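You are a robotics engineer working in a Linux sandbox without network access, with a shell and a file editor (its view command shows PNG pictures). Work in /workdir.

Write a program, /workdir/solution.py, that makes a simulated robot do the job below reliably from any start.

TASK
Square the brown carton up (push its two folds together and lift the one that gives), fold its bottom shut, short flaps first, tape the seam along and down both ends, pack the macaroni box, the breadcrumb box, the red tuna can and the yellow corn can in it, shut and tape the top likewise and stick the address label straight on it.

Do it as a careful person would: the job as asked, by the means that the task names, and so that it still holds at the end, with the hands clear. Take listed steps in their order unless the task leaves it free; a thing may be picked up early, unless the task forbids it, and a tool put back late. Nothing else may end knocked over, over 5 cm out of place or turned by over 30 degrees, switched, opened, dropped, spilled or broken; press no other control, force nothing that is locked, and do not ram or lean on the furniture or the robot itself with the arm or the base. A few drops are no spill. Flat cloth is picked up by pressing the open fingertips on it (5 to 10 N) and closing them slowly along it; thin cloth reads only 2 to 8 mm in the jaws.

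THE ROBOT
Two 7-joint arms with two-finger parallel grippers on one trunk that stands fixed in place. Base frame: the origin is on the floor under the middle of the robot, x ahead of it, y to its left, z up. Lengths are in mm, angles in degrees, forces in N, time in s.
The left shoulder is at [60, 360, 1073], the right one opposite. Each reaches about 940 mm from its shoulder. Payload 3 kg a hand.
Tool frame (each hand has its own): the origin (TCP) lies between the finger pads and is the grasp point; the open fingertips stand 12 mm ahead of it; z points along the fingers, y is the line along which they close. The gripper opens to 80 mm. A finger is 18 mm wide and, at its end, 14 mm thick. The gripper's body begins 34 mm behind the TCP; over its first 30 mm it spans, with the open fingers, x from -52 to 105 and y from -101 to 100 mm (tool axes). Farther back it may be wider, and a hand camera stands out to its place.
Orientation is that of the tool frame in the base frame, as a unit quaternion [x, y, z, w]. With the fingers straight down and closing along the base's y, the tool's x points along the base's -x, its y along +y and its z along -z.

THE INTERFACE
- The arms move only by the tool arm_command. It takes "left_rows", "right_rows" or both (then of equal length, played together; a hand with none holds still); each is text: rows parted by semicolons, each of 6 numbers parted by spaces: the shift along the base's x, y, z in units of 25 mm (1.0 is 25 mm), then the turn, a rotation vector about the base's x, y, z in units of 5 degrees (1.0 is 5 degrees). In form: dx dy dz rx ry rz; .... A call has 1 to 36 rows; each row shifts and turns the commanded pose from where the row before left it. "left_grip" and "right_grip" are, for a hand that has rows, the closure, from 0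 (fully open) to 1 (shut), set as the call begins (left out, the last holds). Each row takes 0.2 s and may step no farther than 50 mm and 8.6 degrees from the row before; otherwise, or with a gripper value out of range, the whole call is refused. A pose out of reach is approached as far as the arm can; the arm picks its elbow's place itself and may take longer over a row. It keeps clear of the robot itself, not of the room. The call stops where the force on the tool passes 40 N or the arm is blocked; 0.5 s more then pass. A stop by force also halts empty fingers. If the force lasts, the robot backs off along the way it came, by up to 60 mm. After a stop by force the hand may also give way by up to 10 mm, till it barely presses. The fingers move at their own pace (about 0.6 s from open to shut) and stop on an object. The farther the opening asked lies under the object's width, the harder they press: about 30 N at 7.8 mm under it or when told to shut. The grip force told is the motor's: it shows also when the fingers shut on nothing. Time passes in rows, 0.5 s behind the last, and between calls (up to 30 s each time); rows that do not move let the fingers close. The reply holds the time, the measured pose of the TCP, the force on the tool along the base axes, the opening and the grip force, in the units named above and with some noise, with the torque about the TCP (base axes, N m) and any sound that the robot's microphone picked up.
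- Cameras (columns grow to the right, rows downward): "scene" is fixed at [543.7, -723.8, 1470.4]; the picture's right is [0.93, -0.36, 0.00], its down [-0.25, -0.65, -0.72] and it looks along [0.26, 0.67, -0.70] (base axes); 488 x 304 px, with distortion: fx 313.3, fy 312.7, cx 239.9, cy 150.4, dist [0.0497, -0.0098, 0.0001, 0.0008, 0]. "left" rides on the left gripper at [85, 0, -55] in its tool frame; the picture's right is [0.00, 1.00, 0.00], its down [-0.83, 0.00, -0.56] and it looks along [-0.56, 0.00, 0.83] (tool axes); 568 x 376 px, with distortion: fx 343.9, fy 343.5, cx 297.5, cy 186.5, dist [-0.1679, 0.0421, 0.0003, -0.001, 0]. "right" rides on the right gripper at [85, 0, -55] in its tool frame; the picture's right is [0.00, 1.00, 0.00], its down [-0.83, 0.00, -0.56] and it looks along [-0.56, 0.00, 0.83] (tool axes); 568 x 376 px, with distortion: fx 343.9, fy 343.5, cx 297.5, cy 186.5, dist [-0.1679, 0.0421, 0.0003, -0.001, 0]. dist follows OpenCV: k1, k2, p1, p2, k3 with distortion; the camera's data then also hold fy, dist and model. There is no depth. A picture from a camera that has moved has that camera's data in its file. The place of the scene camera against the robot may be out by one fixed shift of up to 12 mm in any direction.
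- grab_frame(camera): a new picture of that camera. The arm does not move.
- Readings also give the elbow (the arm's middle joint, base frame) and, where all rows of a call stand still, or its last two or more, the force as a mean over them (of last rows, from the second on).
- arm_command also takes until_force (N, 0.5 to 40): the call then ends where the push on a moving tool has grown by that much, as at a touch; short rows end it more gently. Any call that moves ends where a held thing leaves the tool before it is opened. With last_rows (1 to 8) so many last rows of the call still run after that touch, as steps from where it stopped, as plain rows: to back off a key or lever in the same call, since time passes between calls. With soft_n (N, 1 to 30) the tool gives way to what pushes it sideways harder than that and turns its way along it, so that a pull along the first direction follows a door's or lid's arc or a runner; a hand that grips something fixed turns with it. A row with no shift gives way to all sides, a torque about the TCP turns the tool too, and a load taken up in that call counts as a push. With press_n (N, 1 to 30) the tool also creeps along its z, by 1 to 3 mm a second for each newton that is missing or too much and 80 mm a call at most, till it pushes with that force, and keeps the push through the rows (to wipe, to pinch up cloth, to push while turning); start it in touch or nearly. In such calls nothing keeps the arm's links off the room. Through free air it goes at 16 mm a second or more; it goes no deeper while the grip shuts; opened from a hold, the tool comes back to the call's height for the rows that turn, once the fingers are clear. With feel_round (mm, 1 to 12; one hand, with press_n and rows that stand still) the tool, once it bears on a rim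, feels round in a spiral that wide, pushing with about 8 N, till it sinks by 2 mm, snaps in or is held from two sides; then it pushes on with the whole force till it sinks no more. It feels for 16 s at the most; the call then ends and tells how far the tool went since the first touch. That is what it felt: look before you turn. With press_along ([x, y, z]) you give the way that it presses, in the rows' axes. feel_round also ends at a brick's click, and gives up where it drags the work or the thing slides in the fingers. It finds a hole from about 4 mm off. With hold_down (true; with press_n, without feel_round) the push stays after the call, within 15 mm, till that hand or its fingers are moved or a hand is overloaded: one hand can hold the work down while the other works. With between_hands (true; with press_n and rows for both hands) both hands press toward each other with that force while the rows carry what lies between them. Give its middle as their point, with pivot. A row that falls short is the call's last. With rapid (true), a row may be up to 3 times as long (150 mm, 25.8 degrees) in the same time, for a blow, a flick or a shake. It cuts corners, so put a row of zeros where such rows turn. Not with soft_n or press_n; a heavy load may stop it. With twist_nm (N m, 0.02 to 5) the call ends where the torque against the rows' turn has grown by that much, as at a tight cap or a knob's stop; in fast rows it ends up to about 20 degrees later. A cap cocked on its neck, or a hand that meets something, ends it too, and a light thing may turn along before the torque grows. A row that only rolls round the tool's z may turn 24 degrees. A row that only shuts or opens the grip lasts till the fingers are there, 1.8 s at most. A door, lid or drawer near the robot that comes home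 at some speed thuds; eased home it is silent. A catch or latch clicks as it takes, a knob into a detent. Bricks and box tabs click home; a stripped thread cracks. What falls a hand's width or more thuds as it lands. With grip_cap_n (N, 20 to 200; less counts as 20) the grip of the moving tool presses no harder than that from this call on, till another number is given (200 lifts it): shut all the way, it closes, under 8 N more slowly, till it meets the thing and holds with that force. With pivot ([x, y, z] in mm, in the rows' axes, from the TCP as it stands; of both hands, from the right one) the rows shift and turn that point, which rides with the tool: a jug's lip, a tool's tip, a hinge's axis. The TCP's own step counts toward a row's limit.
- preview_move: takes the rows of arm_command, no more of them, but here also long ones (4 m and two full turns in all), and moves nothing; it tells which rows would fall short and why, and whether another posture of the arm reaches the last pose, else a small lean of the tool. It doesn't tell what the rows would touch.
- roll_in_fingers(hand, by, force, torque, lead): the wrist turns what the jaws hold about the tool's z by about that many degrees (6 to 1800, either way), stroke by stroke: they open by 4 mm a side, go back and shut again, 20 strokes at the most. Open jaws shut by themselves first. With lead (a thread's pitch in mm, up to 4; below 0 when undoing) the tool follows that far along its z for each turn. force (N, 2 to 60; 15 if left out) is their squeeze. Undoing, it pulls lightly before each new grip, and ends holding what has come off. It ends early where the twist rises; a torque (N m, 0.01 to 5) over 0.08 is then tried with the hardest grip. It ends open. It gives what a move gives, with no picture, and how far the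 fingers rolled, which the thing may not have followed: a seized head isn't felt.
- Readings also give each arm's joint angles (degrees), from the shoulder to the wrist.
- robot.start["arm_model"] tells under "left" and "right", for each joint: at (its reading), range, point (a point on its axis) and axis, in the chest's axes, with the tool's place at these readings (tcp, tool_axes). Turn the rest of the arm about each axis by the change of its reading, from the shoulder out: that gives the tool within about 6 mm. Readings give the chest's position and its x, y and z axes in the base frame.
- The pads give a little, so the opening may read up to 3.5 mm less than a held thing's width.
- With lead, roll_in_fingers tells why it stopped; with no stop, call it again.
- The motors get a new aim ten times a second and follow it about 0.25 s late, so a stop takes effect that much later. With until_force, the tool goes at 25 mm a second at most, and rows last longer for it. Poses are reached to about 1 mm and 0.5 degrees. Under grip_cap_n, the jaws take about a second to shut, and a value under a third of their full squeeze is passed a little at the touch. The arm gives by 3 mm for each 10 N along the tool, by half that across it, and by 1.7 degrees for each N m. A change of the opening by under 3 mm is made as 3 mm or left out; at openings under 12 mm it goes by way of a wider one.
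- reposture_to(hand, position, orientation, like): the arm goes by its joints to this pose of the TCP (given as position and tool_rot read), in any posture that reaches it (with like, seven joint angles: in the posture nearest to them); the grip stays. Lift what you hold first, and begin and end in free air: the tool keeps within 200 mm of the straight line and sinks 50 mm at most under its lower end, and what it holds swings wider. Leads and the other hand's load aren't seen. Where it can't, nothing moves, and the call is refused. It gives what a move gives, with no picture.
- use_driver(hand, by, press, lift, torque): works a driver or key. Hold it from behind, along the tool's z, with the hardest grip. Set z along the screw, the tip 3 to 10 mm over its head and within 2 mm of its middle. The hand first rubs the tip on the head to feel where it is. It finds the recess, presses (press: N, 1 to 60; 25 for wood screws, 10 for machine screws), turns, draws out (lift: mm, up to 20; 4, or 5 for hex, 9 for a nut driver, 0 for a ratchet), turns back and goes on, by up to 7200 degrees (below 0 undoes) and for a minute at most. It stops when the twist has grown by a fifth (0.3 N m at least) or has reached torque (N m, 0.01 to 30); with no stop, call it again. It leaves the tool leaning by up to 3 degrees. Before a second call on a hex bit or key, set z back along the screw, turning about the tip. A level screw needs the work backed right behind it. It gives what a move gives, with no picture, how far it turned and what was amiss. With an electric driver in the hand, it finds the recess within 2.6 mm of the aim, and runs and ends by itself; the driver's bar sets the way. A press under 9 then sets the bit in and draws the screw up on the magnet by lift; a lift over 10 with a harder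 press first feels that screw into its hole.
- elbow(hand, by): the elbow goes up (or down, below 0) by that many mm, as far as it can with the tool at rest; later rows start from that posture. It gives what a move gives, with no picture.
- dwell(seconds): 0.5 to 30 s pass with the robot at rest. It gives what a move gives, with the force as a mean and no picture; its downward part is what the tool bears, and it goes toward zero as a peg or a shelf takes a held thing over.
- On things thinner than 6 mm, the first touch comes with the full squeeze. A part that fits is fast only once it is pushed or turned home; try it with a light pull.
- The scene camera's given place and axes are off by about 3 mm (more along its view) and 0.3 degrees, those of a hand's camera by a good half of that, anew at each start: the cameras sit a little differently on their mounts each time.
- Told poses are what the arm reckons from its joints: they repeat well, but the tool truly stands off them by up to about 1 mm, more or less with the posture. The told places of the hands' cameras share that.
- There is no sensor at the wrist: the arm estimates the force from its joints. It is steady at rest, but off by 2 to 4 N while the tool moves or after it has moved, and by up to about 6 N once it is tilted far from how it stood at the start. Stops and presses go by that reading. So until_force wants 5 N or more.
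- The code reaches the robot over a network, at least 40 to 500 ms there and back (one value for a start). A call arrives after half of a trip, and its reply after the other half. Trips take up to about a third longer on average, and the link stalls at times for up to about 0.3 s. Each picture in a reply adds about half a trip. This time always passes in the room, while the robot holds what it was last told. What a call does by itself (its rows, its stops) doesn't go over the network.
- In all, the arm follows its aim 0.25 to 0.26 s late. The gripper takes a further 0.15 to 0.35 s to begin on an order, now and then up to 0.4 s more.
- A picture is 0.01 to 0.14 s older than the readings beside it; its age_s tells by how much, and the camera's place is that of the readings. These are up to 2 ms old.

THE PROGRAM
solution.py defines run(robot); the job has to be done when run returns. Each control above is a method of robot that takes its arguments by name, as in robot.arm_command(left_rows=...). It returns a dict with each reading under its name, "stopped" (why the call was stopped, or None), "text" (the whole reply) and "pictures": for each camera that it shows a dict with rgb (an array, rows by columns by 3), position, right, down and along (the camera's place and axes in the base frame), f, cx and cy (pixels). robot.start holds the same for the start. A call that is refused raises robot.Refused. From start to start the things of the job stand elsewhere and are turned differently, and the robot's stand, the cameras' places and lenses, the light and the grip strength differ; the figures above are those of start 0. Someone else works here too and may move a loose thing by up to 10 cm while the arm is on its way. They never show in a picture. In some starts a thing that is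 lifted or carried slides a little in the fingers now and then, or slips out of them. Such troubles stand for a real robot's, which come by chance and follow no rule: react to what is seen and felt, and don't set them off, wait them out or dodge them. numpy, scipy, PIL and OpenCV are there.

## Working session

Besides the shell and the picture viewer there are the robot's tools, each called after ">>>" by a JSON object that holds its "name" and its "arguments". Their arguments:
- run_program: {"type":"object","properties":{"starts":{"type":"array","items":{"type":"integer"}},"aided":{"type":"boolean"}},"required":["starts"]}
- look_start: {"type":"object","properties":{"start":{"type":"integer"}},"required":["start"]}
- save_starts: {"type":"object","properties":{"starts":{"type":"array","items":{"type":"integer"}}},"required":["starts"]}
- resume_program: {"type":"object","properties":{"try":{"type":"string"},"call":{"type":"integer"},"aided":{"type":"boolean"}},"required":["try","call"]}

Start 0 reads:
t: 0.0
left_position: [514.5, 127.1, 993.2]
left_tool_rot: [0.0, 1.0, 0.0, 0.0]
left_contact_force: [0.0, 0.0, 0.0]
left_wrist_torque: [0.0, 0.0, 0.0]
left_finger_gap: 79.9
left_grasp_force: 0.1
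left_joint angles: [20.8, -0.7, 6.3, 131.7, 0.1, 49.0, 27.0]
left_elbow: [130.1, 324.2, 1390.0]
right_position: [465.3, -304.9, 1089.1]
right_tool_rot: [0.001, 1.0, 0.0, 0.0]
right_contact_force: [0.0, 0.0, 0.0]
right_wrist_torque: [0.0, 0.0, 0.0]
right_finger_gap: 79.9
right_grasp_force: 0.1
right_joint angles: [2.5, -25.2, 4.8, 141.7, 2.3, 63.4, 5.9]
right_elbow: [-0.1, -356.0, 1394.2]
chest position: [0.1, -0.0, 1073.1]
chest axes: [[1.0, -0.0004, 0.0], [0.0004, 1.0, 0.0], [0.0, 0.0, 1.0]]
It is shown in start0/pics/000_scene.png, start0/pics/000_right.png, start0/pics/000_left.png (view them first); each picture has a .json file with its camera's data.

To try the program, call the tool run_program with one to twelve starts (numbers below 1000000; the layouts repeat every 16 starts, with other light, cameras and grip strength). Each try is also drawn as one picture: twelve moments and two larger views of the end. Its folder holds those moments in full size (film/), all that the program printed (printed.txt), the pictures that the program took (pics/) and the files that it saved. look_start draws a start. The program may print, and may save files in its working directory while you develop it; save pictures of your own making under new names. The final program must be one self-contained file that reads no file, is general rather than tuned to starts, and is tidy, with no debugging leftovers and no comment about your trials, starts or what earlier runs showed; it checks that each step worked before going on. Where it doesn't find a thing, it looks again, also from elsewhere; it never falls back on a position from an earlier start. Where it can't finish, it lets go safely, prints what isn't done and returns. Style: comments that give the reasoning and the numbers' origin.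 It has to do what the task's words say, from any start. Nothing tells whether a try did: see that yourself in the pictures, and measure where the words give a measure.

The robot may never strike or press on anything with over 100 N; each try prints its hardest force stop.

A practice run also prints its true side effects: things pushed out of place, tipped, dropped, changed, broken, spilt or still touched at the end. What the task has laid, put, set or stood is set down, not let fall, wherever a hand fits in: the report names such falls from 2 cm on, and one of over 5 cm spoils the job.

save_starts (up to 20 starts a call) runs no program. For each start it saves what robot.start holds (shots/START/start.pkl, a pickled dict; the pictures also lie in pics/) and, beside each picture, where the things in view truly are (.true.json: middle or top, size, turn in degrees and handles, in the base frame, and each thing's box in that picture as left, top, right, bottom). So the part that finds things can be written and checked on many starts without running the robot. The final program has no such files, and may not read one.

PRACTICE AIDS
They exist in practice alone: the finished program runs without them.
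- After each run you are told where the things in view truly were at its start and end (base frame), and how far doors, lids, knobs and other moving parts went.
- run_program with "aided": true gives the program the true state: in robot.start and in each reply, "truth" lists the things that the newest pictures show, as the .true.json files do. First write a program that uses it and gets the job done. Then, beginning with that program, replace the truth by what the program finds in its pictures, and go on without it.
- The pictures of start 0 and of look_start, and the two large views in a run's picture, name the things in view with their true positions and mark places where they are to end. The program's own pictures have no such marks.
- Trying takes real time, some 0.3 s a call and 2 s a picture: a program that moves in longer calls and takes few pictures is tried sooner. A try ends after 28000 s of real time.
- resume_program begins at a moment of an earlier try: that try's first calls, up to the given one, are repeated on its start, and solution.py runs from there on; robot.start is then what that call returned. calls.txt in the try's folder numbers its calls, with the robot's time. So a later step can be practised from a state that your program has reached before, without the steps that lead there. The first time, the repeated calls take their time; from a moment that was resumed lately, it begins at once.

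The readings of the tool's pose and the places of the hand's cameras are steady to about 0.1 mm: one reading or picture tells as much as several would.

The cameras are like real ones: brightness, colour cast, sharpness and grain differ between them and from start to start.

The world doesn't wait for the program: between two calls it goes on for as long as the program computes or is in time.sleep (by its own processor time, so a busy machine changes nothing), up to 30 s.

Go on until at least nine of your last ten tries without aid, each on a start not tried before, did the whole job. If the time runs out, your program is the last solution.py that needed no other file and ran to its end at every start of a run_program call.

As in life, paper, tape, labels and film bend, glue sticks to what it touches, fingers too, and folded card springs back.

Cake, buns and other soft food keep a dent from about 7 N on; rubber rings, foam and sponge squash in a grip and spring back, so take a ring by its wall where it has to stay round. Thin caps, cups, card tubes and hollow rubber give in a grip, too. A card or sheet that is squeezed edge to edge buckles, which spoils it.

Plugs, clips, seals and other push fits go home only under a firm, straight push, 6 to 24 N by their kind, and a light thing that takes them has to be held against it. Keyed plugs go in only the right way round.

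```bash
cd /workdir; ls -laR . | head -50; cat start0/pics/*.json; nproc; free -g; python3 -c "import cv2, scipy, numpy; print(cv2.__version__, scipy.__version__, numpy.__version__)"
```

```text
.:
total 16
drwxr-xr-x  4 agent agent 4096 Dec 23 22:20 .
drwxr-xr-x 22 root  root  4096 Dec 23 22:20 ..
drwxr-xr-x  2 agent agent 4096 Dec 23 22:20 pics
drwxr-xr-x  3 agent agent 4096 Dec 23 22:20 start0

./pics:
total 8
drwxr-xr-x 2 agent agent 4096 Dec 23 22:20 .
drwxr-xr-x 4 agent agent 4096 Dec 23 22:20 ..

./start0:
total 12
drwxr-xr-x 3 agent agent 4096 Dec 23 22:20 .
drwxr-xr-x 4 agent agent 4096 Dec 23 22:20 ..
drwxr-xr-x 2 agent agent 4096 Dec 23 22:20 pics

./start0/pics:
total 860
drwxr-xr-x 2 agent agent   4096 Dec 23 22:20 .
drwxr-xr-x 3 agent agent   4096 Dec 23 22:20 ..
-rw-r--r-- 1 agent agent    272 Jan  1  1970 000_left.json
-rw-r--r-- 1 agent agent 292119 Jan  1  1970 000_left.png
-rw-r--r-- 1 agent agent    272 Jan  1  1970 000_right.json
-rw-r--r-- 1 agent agent 297678 Jan  1  1970 000_right.png
-rw-r--r-- 1 agent agent    275 Jan  1  1970 000_scene.json
-rw-r--r-- 1 agent agent 265398 Jan  1  1970 000_scene.png
{"position": [430.0, 127.5, 1048.3], "right": [0.0024, 1.0, 0.0007], "down": [0.8266, -0.0023, 0.5628], "along": [0.5628, -0.0007, -0.8266], "f": 343.9, "cx": 297.5, "cy": 186.5, "fy": 343.5, "dist": [-0.1679, 0.0421, 0.0003, -0.001, 0], "model": "radial", "age_s": 0.043}{"position": [379.7, -303.9, 1143.1], "right": [0.0025, 1.0, 0.0005], "down": [0.8263, -0.0022, 0.5632], "along": [0.5632, -0.001, -0.8263], "f": 343.9, "cx": 297.5, "cy": 186.5, "fy": 343.5, "dist": [-0.1679, 0.0421, 0.0003, -0.001, 0], "model": "radial", "age_s": 0.023}{"position": [543.7, -723.8, 1470.4], "right": [0.9344, -0.3562, 0.0], "down": [-0.2484, -0.6516, -0.7167], "along":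 [0.2553, 0.6697, -0.6973], "f": 313.3, "cx": 239.9, "cy": 150.4, "fy": 312.7, "dist": [0.0497, -0.0098, 0.0001, 0.0008, 0], "model": "radial", "age_s": 0.103}2
               total        used        free      shared  buff/cache   available
Mem:               3           0           3           0           0           3
Swap:              0           0           0
4.12.0 1.16.1 2.3.5
```

View /workdir/start0/pics/000_scene.png

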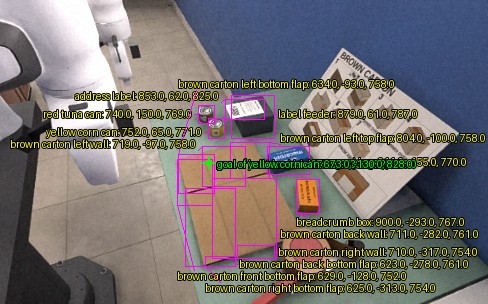

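View /workdir/start0/pics/000_right.png

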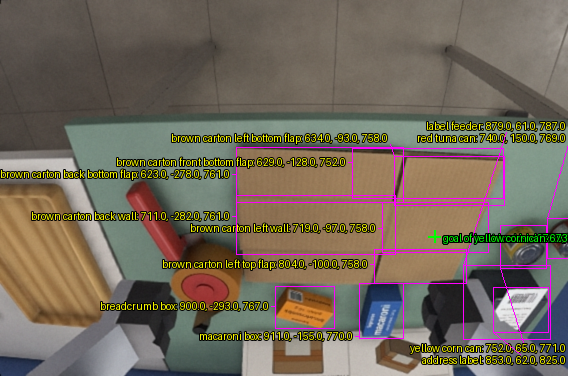

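View /workdir/start0/pics/000_left.png

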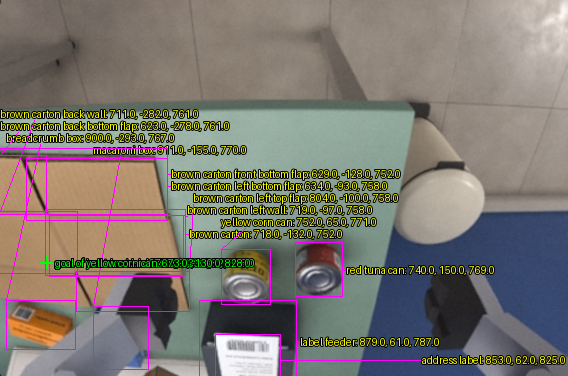

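>>> {"name": "save_starts", "arguments": {"starts": [0,1,2,3,4,5,6,7,8,9,10,11,12,13,14,15]}}

```text
shots/0: start.pkl, pics/000_scene.true.json, pics/000_right.true.json, pics/000_left.true.json
shots/1: start.pkl, pics/000_scene.true.json, pics/000_right.true.json, pics/000_left.true.json
shots/2: start.pkl, pics/000_scene.true.json, pics/000_right.true.json, pics/000_left.true.json
shots/3: start.pkl, pics/000_scene.true.json, pics/000_right.true.json, pics/000_left.true.json
shots/4: start.pkl, pics/000_scene.true.json, pics/000_right.true.json, pics/000_left.true.json
shots/5: start.pkl, pics/000_scene.true.json, pics/000_right.true.json, pics/000_left.true.json
shots/6: start.pkl, pics/000_scene.true.json, pics/000_right.true.json, pics/000_left.true.json
shots/7: start.pkl, pics/000_scene.true.json, pics/000_right.true.json, pics/000_left.true.json
shots/8: start.pkl, pics/000_scene.true.json, pics/000_right.true.json, pics/000_left.true.json
shots/9: start.pkl, pics/000_scene.true.json, pics/000_right.true.json, pics/000_left.true.json
shots/10: start.pkl, pics/000_scene.true.json, pics/000_right.true.json, pics/000_left.true.json
shots/11: start.pkl, pics/000_scene.true.json, pics/000_right.true.json, pics/000_left.true.json
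shots/12: start.pkl, pics/000_scene.true.json, pics/000_right.true.json, pics/000_left.true.json
shots/13: start.pkl, pics/000_scene.true.json, pics/000_right.true.json, pics/000_left.true.json
shots/14: start.pkl, pics/000_scene.true.json, pics/000_right.true.json, pics/000_left.true.json
shots/15: start.pkl, pics/000_scene.true.json, pics/000_right.true.json, pics/000_left.true.json
```

```bash
cd /workdir; ls -R shots/0; cat shots/0/pics/000_scene.true.json; echo; python3 -c "
import pickle
d=pickle.load(open('shots/0/start.pkl','rb'))
for k,v in d.items():
    if k=='pictures':
        for c,p in v.items(): print(c,{a:(b if a!='rgb' else b.shape) for a,b in p.items()})
    else: print(k,':',v)
"
```

```text
shots/0:
pics
start.pkl

shots/0/pics:
000_left.json
000_left.png
000_left.true.json
000_right.json
000_right.png
000_right.true.json
000_scene.json
000_scene.png
000_scene.true.json
{"time_s": 0.0, "things": [{"name": "brown carton", "centre": [718.0, -132.0, 752.0], "size": [220.0, 101.0, 4.0], "yaw": -92.0, "tilt": 0, "foot_top_z": [750.0, 753.0]}, {"name": "macaroni box", "centre": [911.0, -155.0, 770.0], "size": [110.0, 54.0, 40.0], "yaw": 178.0, "tilt": 0, "foot_top_z": [750.0, 790.0], "box": [267, 146, 309, 174]}, {"name": "brown carton inside", "top": [673.0, -130.0, 828.0], "size": [208.0, 138.0], "yaw": -92.0}, {"name": "breadcrumb box", "centre": [900.0, -293.0, 767.0], "size": [90.0, 50.0, 34.0], "yaw": -114.0, "tilt": 0, "foot_top_z": [750.0, 784.0], "box": [296, 179, 319, 213]}, {"name": "red tuna can", "centre": [740.0, 150.0, 769.0], "size": [55.0, 55.0, 38.0], "yaw": 91.0, "tilt": 0, "foot_top_z": [750.0, 788.0], "box": [198, 105, 214, 123]}, {"name": "yellow corn can", "centre": [752.0, 65.0, 771.0], "size": [55.0, 55.0, 42.0], "yaw": -135.0, "tilt":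 0, "foot_top_z": [750.0, 792.0], "box": [208, 118, 224, 138]}, {"name": "address label", "centre": [853.0, 62.0, 825.0], "size": [76.0, 114.0, 0.0], "yaw": -94.0, "tilt": 0, "foot_top_z": [824.0, 826.0], "box": [225, 99, 264, 119]}, {"name": "brown carton left bottom flap", "centre": [634.0, -93.0, 758.0], "handles": [[604.0, -116.0, 759.0]], "moves": "turns", "axis": [-0.04, -1.0, 0.03], "pivot": [673.0, -95.0, 758.0], "now": 0.0, "shut_open": [90.0, 0.0], "box": [178, 154, 214, 193]}, {"name": "brown carton back bottom flap", "centre": [623.0, -278.0, 761.0], "handles": [[591.0, -312.0, 761.0]], "moves": "turns", "axis": [-0.04, -1.0, 0.0], "pivot": [661.0, -279.0, 761.0], "now": 0.0, "shut_open": [90.0, 0.0], "box": [185, 188, 235, 266]}, {"name": "brown carton front bottom flap", "centre": [629.0, -128.0, 752.0], "handles": [[601.0, -91.0, 752.0]], "moves": "turns", "axis": [0.04, 1.0, 0.0], "pivot": [667.0, -130.0, 752.0], "now": 0.0, "shut_open": [90.0, 0.0], "box": [177, 159, 212, 205]}, {"name": "brown carton right bottom flap", "centre": [625.0, -313.0, 754.0], "handles": [[596.0, -288.0, 754.0]], "moves": "turns", "axis": [0.04, 1.0, -0.03], "pivot": [663.0, -315.0, 754.0], "now": -0.0, "shut_open": [90.0, 0.0], "box": [205, 256, 235, 266]}, {"name": "brown carton left wall", "centre": [719.0, -97.0, 758.0], "moves": "turns", "axis": [-1.0, 0.04, 0.0], "pivot": [716.0, -172.0, 759.0], "now": 2.0, "shut_open": [90.0, 0.0], "box": [202, 146, 245, 186]}, {"name": "brown carton back wall", "centre": [711.0, -282.0, 761.0], "moves": "turns", "axis": [-1.0, 0.04, 0.0], "pivot": [707.0, -392.0, 759.0], "now": 178.0, "shut_open": [90.0, 0.0], "box": [212, 178, 276, 258]}, {"name": "brown carton right wall", "centre": [710.0, -317.0, 754.0], "moves": "turns", "axis": [-1.0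, 0.04, 0.0], "pivot": [713.0, -242.0, 753.0], "now": 2.0, "shut_open": [90.0, 0.0], "box": [237, 245, 274, 258]}, {"name": "label feeder", "centre": [879.0, 61.0, 787.0], "size": [120.0, 118.0, 75.0], "yaw": -94.0, "tilt": 0, "foot_top_z": [750.0, 825.0], "box": [231, 95, 274, 138]}, {"name": "brown carton left top flap", "centre": [804.0, -100.0, 758.0], "handles": [[834.0, -102.0, 758.0]], "moves": "turns", "axis": [0.04, 1.0, -0.03], "pivot": [766.0, -99.0, 758.0], "now": 0.0, "shut_open": [90.0, 0.0], "box": [230, 142, 269, 178]}]}
stopped : None
text : t: 0.0
left_position: [514.5, 127.1, 993.2]
left_tool_rot: [0.0, 1.0, 0.0, 0.0]
left_contact_force: [0.0, 0.0, 0.0]
left_wrist_torque: [0.0, 0.0, 0.0]
left_finger_gap: 79.9
left_grasp_force: 0.1
left_joint angles: [20.8, -0.7, 6.3, 131.7, 0.1, 49.0, 27.0]
left_elbow: [130.1, 324.2, 1390.0]
right_position: [465.3, -304.9, 1089.1]
right_tool_rot: [0.001, 1.0, 0.0, 0.0]
right_contact_force: [0.0, 0.0, 0.0]
right_wrist_torque: [0.0, 0.0, 0.0]
right_finger_gap: 79.9
right_grasp_force: 0.1
right_joint angles: [2.5, -25.2, 4.8, 141.7, 2.3, 63.4, 5.9]
right_elbow: [-0.1, -356.0, 1394.2]
chest position: [0.1, -0.0, 1073.1]
chest axes: [[1.0, -0.0004, 0.0], [0.0004, 1.0, 0.0], [0.0, 0.0, 1.0]]
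t : 0.0
left_position : [514.5, 127.1, 993.2]
left_tool_rot : [0.0, 1.0, 0.0, 0.0]
left_contact_force : [0.0, 0.0, 0.0]
left_wrist_torque : [0.0, 0.0, 0.0]
left_finger_gap : 79.9
left_grasp_force : 0.1
left_joint angles : [20.8, -0.7, 6.3, 131.7, 0.1, 49.0, 27.0]
left_elbow : [130.1, 324.2, 1390.0]
right_position : [465.3, -304.9, 1089.1]
right_tool_rot : [0.001, 1.0, 0.0, 0.0]
right_contact_force : [0.0, 0.0, 0.0]
right_wrist_torque : [0.0, 0.0, 0.0]
right_finger_gap : 79.9
right_grasp_force : 0.1
right_joint angles : [2.5, -25.2, 4.8, 141.7, 2.3, 63.4, 5.9]
right_elbow : [-0.1, -356.0, 1394.2]
chest position : [0.1, -0.0, 1073.1]
chest axes : [[1.0, -0.0004, 0.0], [0.0004, 1.0, 0.0], [0.0, 0.0, 1.0]]
scene {'position': array([ 543.7, -723.8, 1470.4]), 'right': array([ 0.9344, -0.3562,  0.    ]), 'down': array([-0.2484, -0.6516, -0.7167]), 'along': array([ 0.2553,  0.6697, -0.6973]), 'f': 313.3, 'cx': 239.9, 'cy': 150.4, 'fy': 312.7, 'dist': array([ 0.0497, -0.0098,  0.0001,  0.0008,  0.    ]), 'model': 'radial', 'age_s': 0.103, 'rgb': (304, 488, 3)}
right {'position': array([ 379.7, -303.9, 1143.1]), 'right': array([2.5e-03, 1.0e+00, 5.0e-04]), 'down': array([ 0.8263, -0.0022,  0.5632]), 'along': array([ 0.5632, -0.001 , -0.8263]), 'f': 343.9, 'cx': 297.5, 'cy': 186.5, 'fy': 343.5, 'dist': array([-0.1679,  0.0421,  0.0003, -0.001 ,  0.    ]), 'model': 'radial', 'age_s': 0.023, 'rgb': (376, 568, 3)}
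left {'position': array([ 430. ,  127.5, 1048.3]), 'right': array([2.4e-03, 1.0e+00, 7.0e-04]), 'down': array([ 0.8266, -0.0023,  0.5628]), 'along': array([ 5.628e-01, -7.000e-04, -8.266e-01]), 'f': 343.9, 'cx': 297.5, 'cy': 186.5, 'fy': 343.5, 'dist': array([-0.1679,  0.0421,  0.0003, -0.001 ,  0.    ]), 'model': 'radial', 'age_s': 0.043, 'rgb': (376, 568, 3)}
arm_model : {'left': {'at': [20.79, -0.69, 6.3, 131.72, 0.11, 48.97, 27.0], 'range': [[-164.0, 164.0], [-99.0, 99.0], [-164.0, 164.0], [6.0, 174.0], [-164.0, 164.0], [-33.0, 179.0], [-209.0, 119.0]], 'point': [[60.0, 360.0, 0.0], [60.0, 360.0, 0.0], [56.4, 361.4, 316.0], [129.9, 323.8, 317.0], [436.1, 167.4, 127.1], [436.1, 167.4, 127.1], [514.5, 127.4, 20.1]], 'axis': [[0.0, 0.0, -1.0], [0.355, 0.9349, 0.0], [0.0112, -0.0043, -0.9999], [0.4554, 0.8903, 0.0013], [-0.6719, 0.3428, 0.6565], [0.4543, 0.8908, -0.0001], [0.0002, 0.0, 1.0]], 'slides': [False, False, False, False, False, False, False], 'tcp': [514.5, 127.4, -79.9], 'tool_axes': [[-1.0, 0.0003, 0.0002], [0.0003, 1.0, 0.0], [-0.0002, 0.0, -1.0]]}, 'right': {'at': [2.5, -25.17, 4.83, 141.65, 2.27, 63.44, 5.89], 'range': [[-164.0, 164.0], [-99.0, 99.0], [-164.0, 164.0], [6.0, 174.0], [-164.0, 164.0], [-33.0, 179.0], [-209.0, 119.0]], 'point': [[60.0, -360.0, 0.0], [60.0, -360.0, 0.0], [-74.2, -365.9, 286.0], [-0.2, -355.7, 321.0], [377.8, -313.7, 223.1], [377.8, -313.7, 223.1], [465.4, -304.7, 116.1]], 'axis': [[0.0, 0.0, 1.0], [-0.0436, 0.9991, 0.0], [-0.4248, -0.0185, 0.9051], [-0.1195, 0.9922, -0.0358], [0.8899, 0.0911, -0.4469], [-0.102, 0.9948, -0.0004], [0.0002, -0.0003, -1.0]], 'slides': [False, False, False, False, False, False, False], 'tcp': [465.4, -304.8, 16.1], 'tool_axes': [[-1.0, 0.0006, -0.0002], [0.0006, 1.0, -0.0003], [0.0002, -0.0003, -1.0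]]}}
```

```bash
cd /workdir; python3 -c "
import cv2,numpy as np
for c,s in (('scene',3),('right',2.6),('left',2.6)):
    im=cv2.imread(f'shots/0/pics/000_{c}.png')
    cv2.imwrite(f'/tmp/s0_{c}.png',cv2.resize(im,None,fx=s,fy=s,interpolation=cv2.INTER_CUBIC))
ims=[cv2.imread(f'shots/{i}/pics/000_scene.png') for i in range(16)]
print([i.shape for i in ims])
ims=[cv2.resize(i,(488,304)) for i in ims]
cv2.imwrite('/tmp/all_scene.png',np.vstack([np.hstack(ims[i*4:i*4+4]) for i in range(4)]))
ims=[cv2.imread(f'shots/{i}/pics/000_right.png') for i in range(16)]
print([i.shape for i in ims])
ims=[cv2.resize(i,(488,304)) for i in ims]
cv2.imwrite('/tmp/all_right.png',np.vstack([np.hstack(ims[i*4:i*4+4]) for i in range(4)]))
"
cat shots/0/pics/000_right.true.json; echo; cat shots/0/pics/000_left.true.json
```

```text
[(304, 488, 3), (304, 488, 3), (304, 488, 3), (304, 488, 3), (304, 488, 3), (304, 488, 3), (304, 488, 3), (304, 488, 3), (304, 488, 3), (304, 488, 3), (304, 488, 3), (304, 488, 3), (304, 488, 3), (304, 488, 3), (304, 488, 3), (304, 488, 3)]
[(376, 568, 3), (376, 568, 3), (376, 568, 3), (376, 568, 3), (376, 568, 3), (376, 568, 3), (376, 568, 3), (376, 568, 3), (376, 568, 3), (376, 568, 3), (376, 568, 3), (376, 568, 3), (376, 568, 3), (376, 568, 3), (376, 568, 3), (376, 568, 3)]
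{"time_s": 0.0, "things": [{"name": "brown carton", "centre": [718.0, -132.0, 752.0], "size": [220.0, 101.0, 4.0], "yaw": -92.0, "tilt": 0, "foot_top_z": [750.0, 753.0]}, {"name": "macaroni box", "centre": [911.0, -155.0, 770.0], "size": [110.0, 54.0, 40.0], "yaw": 178.0, "tilt": 0, "foot_top_z": [750.0, 790.0], "box": [359, 283, 403, 338]}, {"name": "brown carton inside", "top": [673.0, -130.0, 828.0], "size": [208.0, 138.0], "yaw": -92.0}, {"name": "breadcrumb box", "centre": [900.0, -293.0, 767.0], "size": [90.0, 50.0, 34.0], "yaw": -114.0, "tilt": 0, "foot_top_z": [750.0, 784.0], "box": [275, 286, 334, 328]}, {"name": "red tuna can", "centre": [740.0, 150.0, 769.0], "size": [55.0, 55.0, 38.0], "yaw": 91.0, "tilt": 0, "foot_top_z": [750.0, 788.0], "box": [547, 218, 590, 258]}, {"name": "yellow corn can", "centre": [752.0, 65.0, 771.0], "size": [55.0, 55.0, 42.0], "yaw": -135.0, "tilt": 0, "foot_top_z": [750.0, 792.0], "box": [500, 225, 546, 268]}, {"name": "address label", "centre": [853.0, 62.0, 825.0], "size": [76.0, 114.0, 0.0], "yaw": -94.0, "tilt": 0, "foot_top_z": [824.0, 826.0], "box": [493, 287, 548, 332]}, {"name": "brown carton left bottom flap", "centre": [634.0, -93.0, 758.0], "handles": [[604.0, -116.0, 759.0]], "moves": "turns", "axis": [-0.04, -1.0, 0.03], "pivot": [673.0, -95.0, 758.0], "now": 0.0, "shut_open": [90.0, 0.0], "box": [394, 156, 504, 205]}, {"name": "brown carton back bottom flap", "centre": [623.0, -278.0, 761.0], "handles": [[591.0, -312.0, 761.0]], "moves": "turns", "axis": [-0.04, -1.0, 0.0], "pivot": [661.0, -279.0, 761.0], "now": 0.0, "shut_open": [90.0, 0.0], "box": [236, 147, 403, 202]}, {"name": "brown carton front bottom flap", "centre": [629.0, -128.0, 752.0], "handles": [[601.0, -91.0, 752.0]], "moves": "turns", "axis": [0.04,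 1.0, 0.0], "pivot": [667.0, -130.0, 752.0], "now": 0.0, "shut_open": [90.0, 0.0], "box": [352, 148, 503, 198]}, {"name": "brown carton right bottom flap", "centre": [625.0, -313.0, 754.0], "handles": [[596.0, -288.0, 754.0]], "moves": "turns", "axis": [0.04, 1.0, -0.03], "pivot": [663.0, -315.0, 754.0], "now": -0.0, "shut_open": [90.0, 0.0]}, {"name": "brown carton left wall", "centre": [719.0, -97.0, 758.0], "moves": "turns", "axis": [-1.0, 0.04, 0.0], "pivot": [716.0, -172.0, 759.0], "now": 2.0, "shut_open": [90.0, 0.0], "box": [382, 202, 488, 252]}, {"name": "brown carton back wall", "centre": [711.0, -282.0, 761.0], "moves": "turns", "axis": [-1.0, 0.04, 0.0], "pivot": [707.0, -392.0, 759.0], "now": 178.0, "shut_open": [90.0, 0.0], "box": [236, 195, 395, 254]}, {"name": "brown carton right wall", "centre": [710.0, -317.0, 754.0], "moves": "turns", "axis": [-1.0, 0.04, 0.0], "pivot": [713.0, -242.0, 753.0], "now": 2.0, "shut_open": [90.0, 0.0]}, {"name": "label feeder", "centre": [879.0, 61.0, 787.0], "size": [120.0, 118.0, 75.0], "yaw": -94.0, "tilt": 0, "foot_top_z": [750.0, 825.0], "box": [463, 265, 550, 339]}, {"name": "brown carton left top flap", "centre": [804.0, -100.0, 758.0], "handles": [[834.0, -102.0, 758.0]], "moves": "turns", "axis": [0.04, 1.0, -0.03], "pivot": [766.0, -99.0, 758.0], "now": 0.0, "shut_open": [90.0, 0.0], "box": [374, 249, 466, 283]}]}
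{"time_s": 0.0, "things": [{"name": "brown carton", "centre": [718.0, -132.0, 752.0], "size": [220.0, 101.0, 4.0], "yaw": -92.0, "tilt": 0, "foot_top_z": [750.0, 753.0], "box": [45, 209, 185, 275]}, {"name": "macaroni box", "centre": [911.0, -155.0, 770.0], "size": [110.0, 54.0, 40.0], "yaw": 178.0, "tilt": 0, "foot_top_z": [750.0, 790.0], "box": [93, 306, 148, 369]}, {"name": "brown carton inside", "top": [673.0, -130.0, 828.0], "size": [208.0, 138.0], "yaw": -92.0}, {"name": "breadcrumb box", "centre": [900.0, -293.0, 767.0], "size": [90.0, 50.0, 34.0], "yaw": -114.0, "tilt": 0, "foot_top_z": [750.0, 784.0], "box": [6, 300, 75, 349]}, {"name": "red tuna can", "centre": [740.0, 150.0, 769.0], "size": [55.0, 55.0, 38.0], "yaw": 91.0, "tilt": 0, "foot_top_z": [750.0, 788.0], "box": [295, 242, 342, 296]}, {"name": "yellow corn can", "centre": [752.0, 65.0, 771.0], "size": [55.0, 55.0, 42.0], "yaw": -135.0, "tilt": 0, "foot_top_z": [750.0, 792.0], "box": [221, 249, 270, 304]}, {"name": "address label", "centre": [853.0, 62.0, 825.0], "size": [76.0, 114.0, 0.0], "yaw": -94.0, "tilt": 0, "foot_top_z": [824.0, 826.0], "box": [215, 334, 280, 381]}, {"name": "brown carton left bottom flap", "centre": [634.0, -93.0, 758.0], "handles": [[604.0, -116.0, 759.0]], "moves": "turns", "axis": [-0.04, -1.0, 0.03], "pivot": [673.0, -95.0, 758.0], "now": 0.0, "shut_open": [90.0, 0.0], "box": [26, 158, 167, 220]}, {"name": "brown carton back bottom flap", "centre": [623.0, -278.0, 761.0], "handles": [[591.0, -312.0, 761.0]], "moves": "turns", "axis": [-0.04, -1.0, 0.0], "pivot": [661.0, -279.0, 761.0], "now": 0.0, "shut_open": [90.0, 0.0], "box": [-9, 155, 46, 214]}, {"name": "brown carton front bottom flap", "centre": [629.0, -128.0, 752.0], "handles": [[601.0, -91.0, 752.0]], "moves": "turns",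 "axis": [0.04, 1.0, 0.0], "pivot": [667.0, -130.0, 752.0], "now": 0.0, "shut_open": [90.0, 0.0], "box": [-9, 148, 167, 214]}, {"name": "brown carton right bottom flap", "centre": [625.0, -313.0, 754.0], "handles": [[596.0, -288.0, 754.0]], "moves": "turns", "axis": [0.04, 1.0, -0.03], "pivot": [663.0, -315.0, 754.0], "now": -0.0, "shut_open": [90.0, 0.0]}, {"name": "brown carton left wall", "centre": [719.0, -97.0, 758.0], "moves": "turns", "axis": [-1.0, 0.04, 0.0], "pivot": [716.0, -172.0, 759.0], "now": 2.0, "shut_open": [90.0, 0.0], "box": [49, 215, 183, 276]}, {"name": "brown carton back wall", "centre": [711.0, -282.0, 761.0], "moves": "turns", "axis": [-1.0, 0.04, 0.0], "pivot": [707.0, -392.0, 759.0], "now": 178.0, "shut_open": [90.0, 0.0], "box": [-9, 211, 77, 273]}, {"name": "brown carton right wall", "centre": [710.0, -317.0, 754.0], "moves": "turns", "axis": [-1.0, 0.04, 0.0], "pivot": [713.0, -242.0, 753.0], "now": 2.0, "shut_open": [90.0, 0.0]}, {"name": "label feeder", "centre": [879.0, 61.0, 787.0], "size": [120.0, 118.0, 75.0], "yaw": -94.0, "tilt": 0, "foot_top_z": [750.0, 825.0], "box": [199, 300, 296, 388]}, {"name": "brown carton left top flap", "centre": [804.0, -100.0, 758.0], "handles": [[834.0, -102.0, 758.0]], "moves": "turns", "axis": [0.04, 1.0, -0.03], "pivot": [766.0, -99.0, 758.0], "now": 0.0, "shut_open": [90.0, 0.0], "box": [76, 271, 189, 311]}]}
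```

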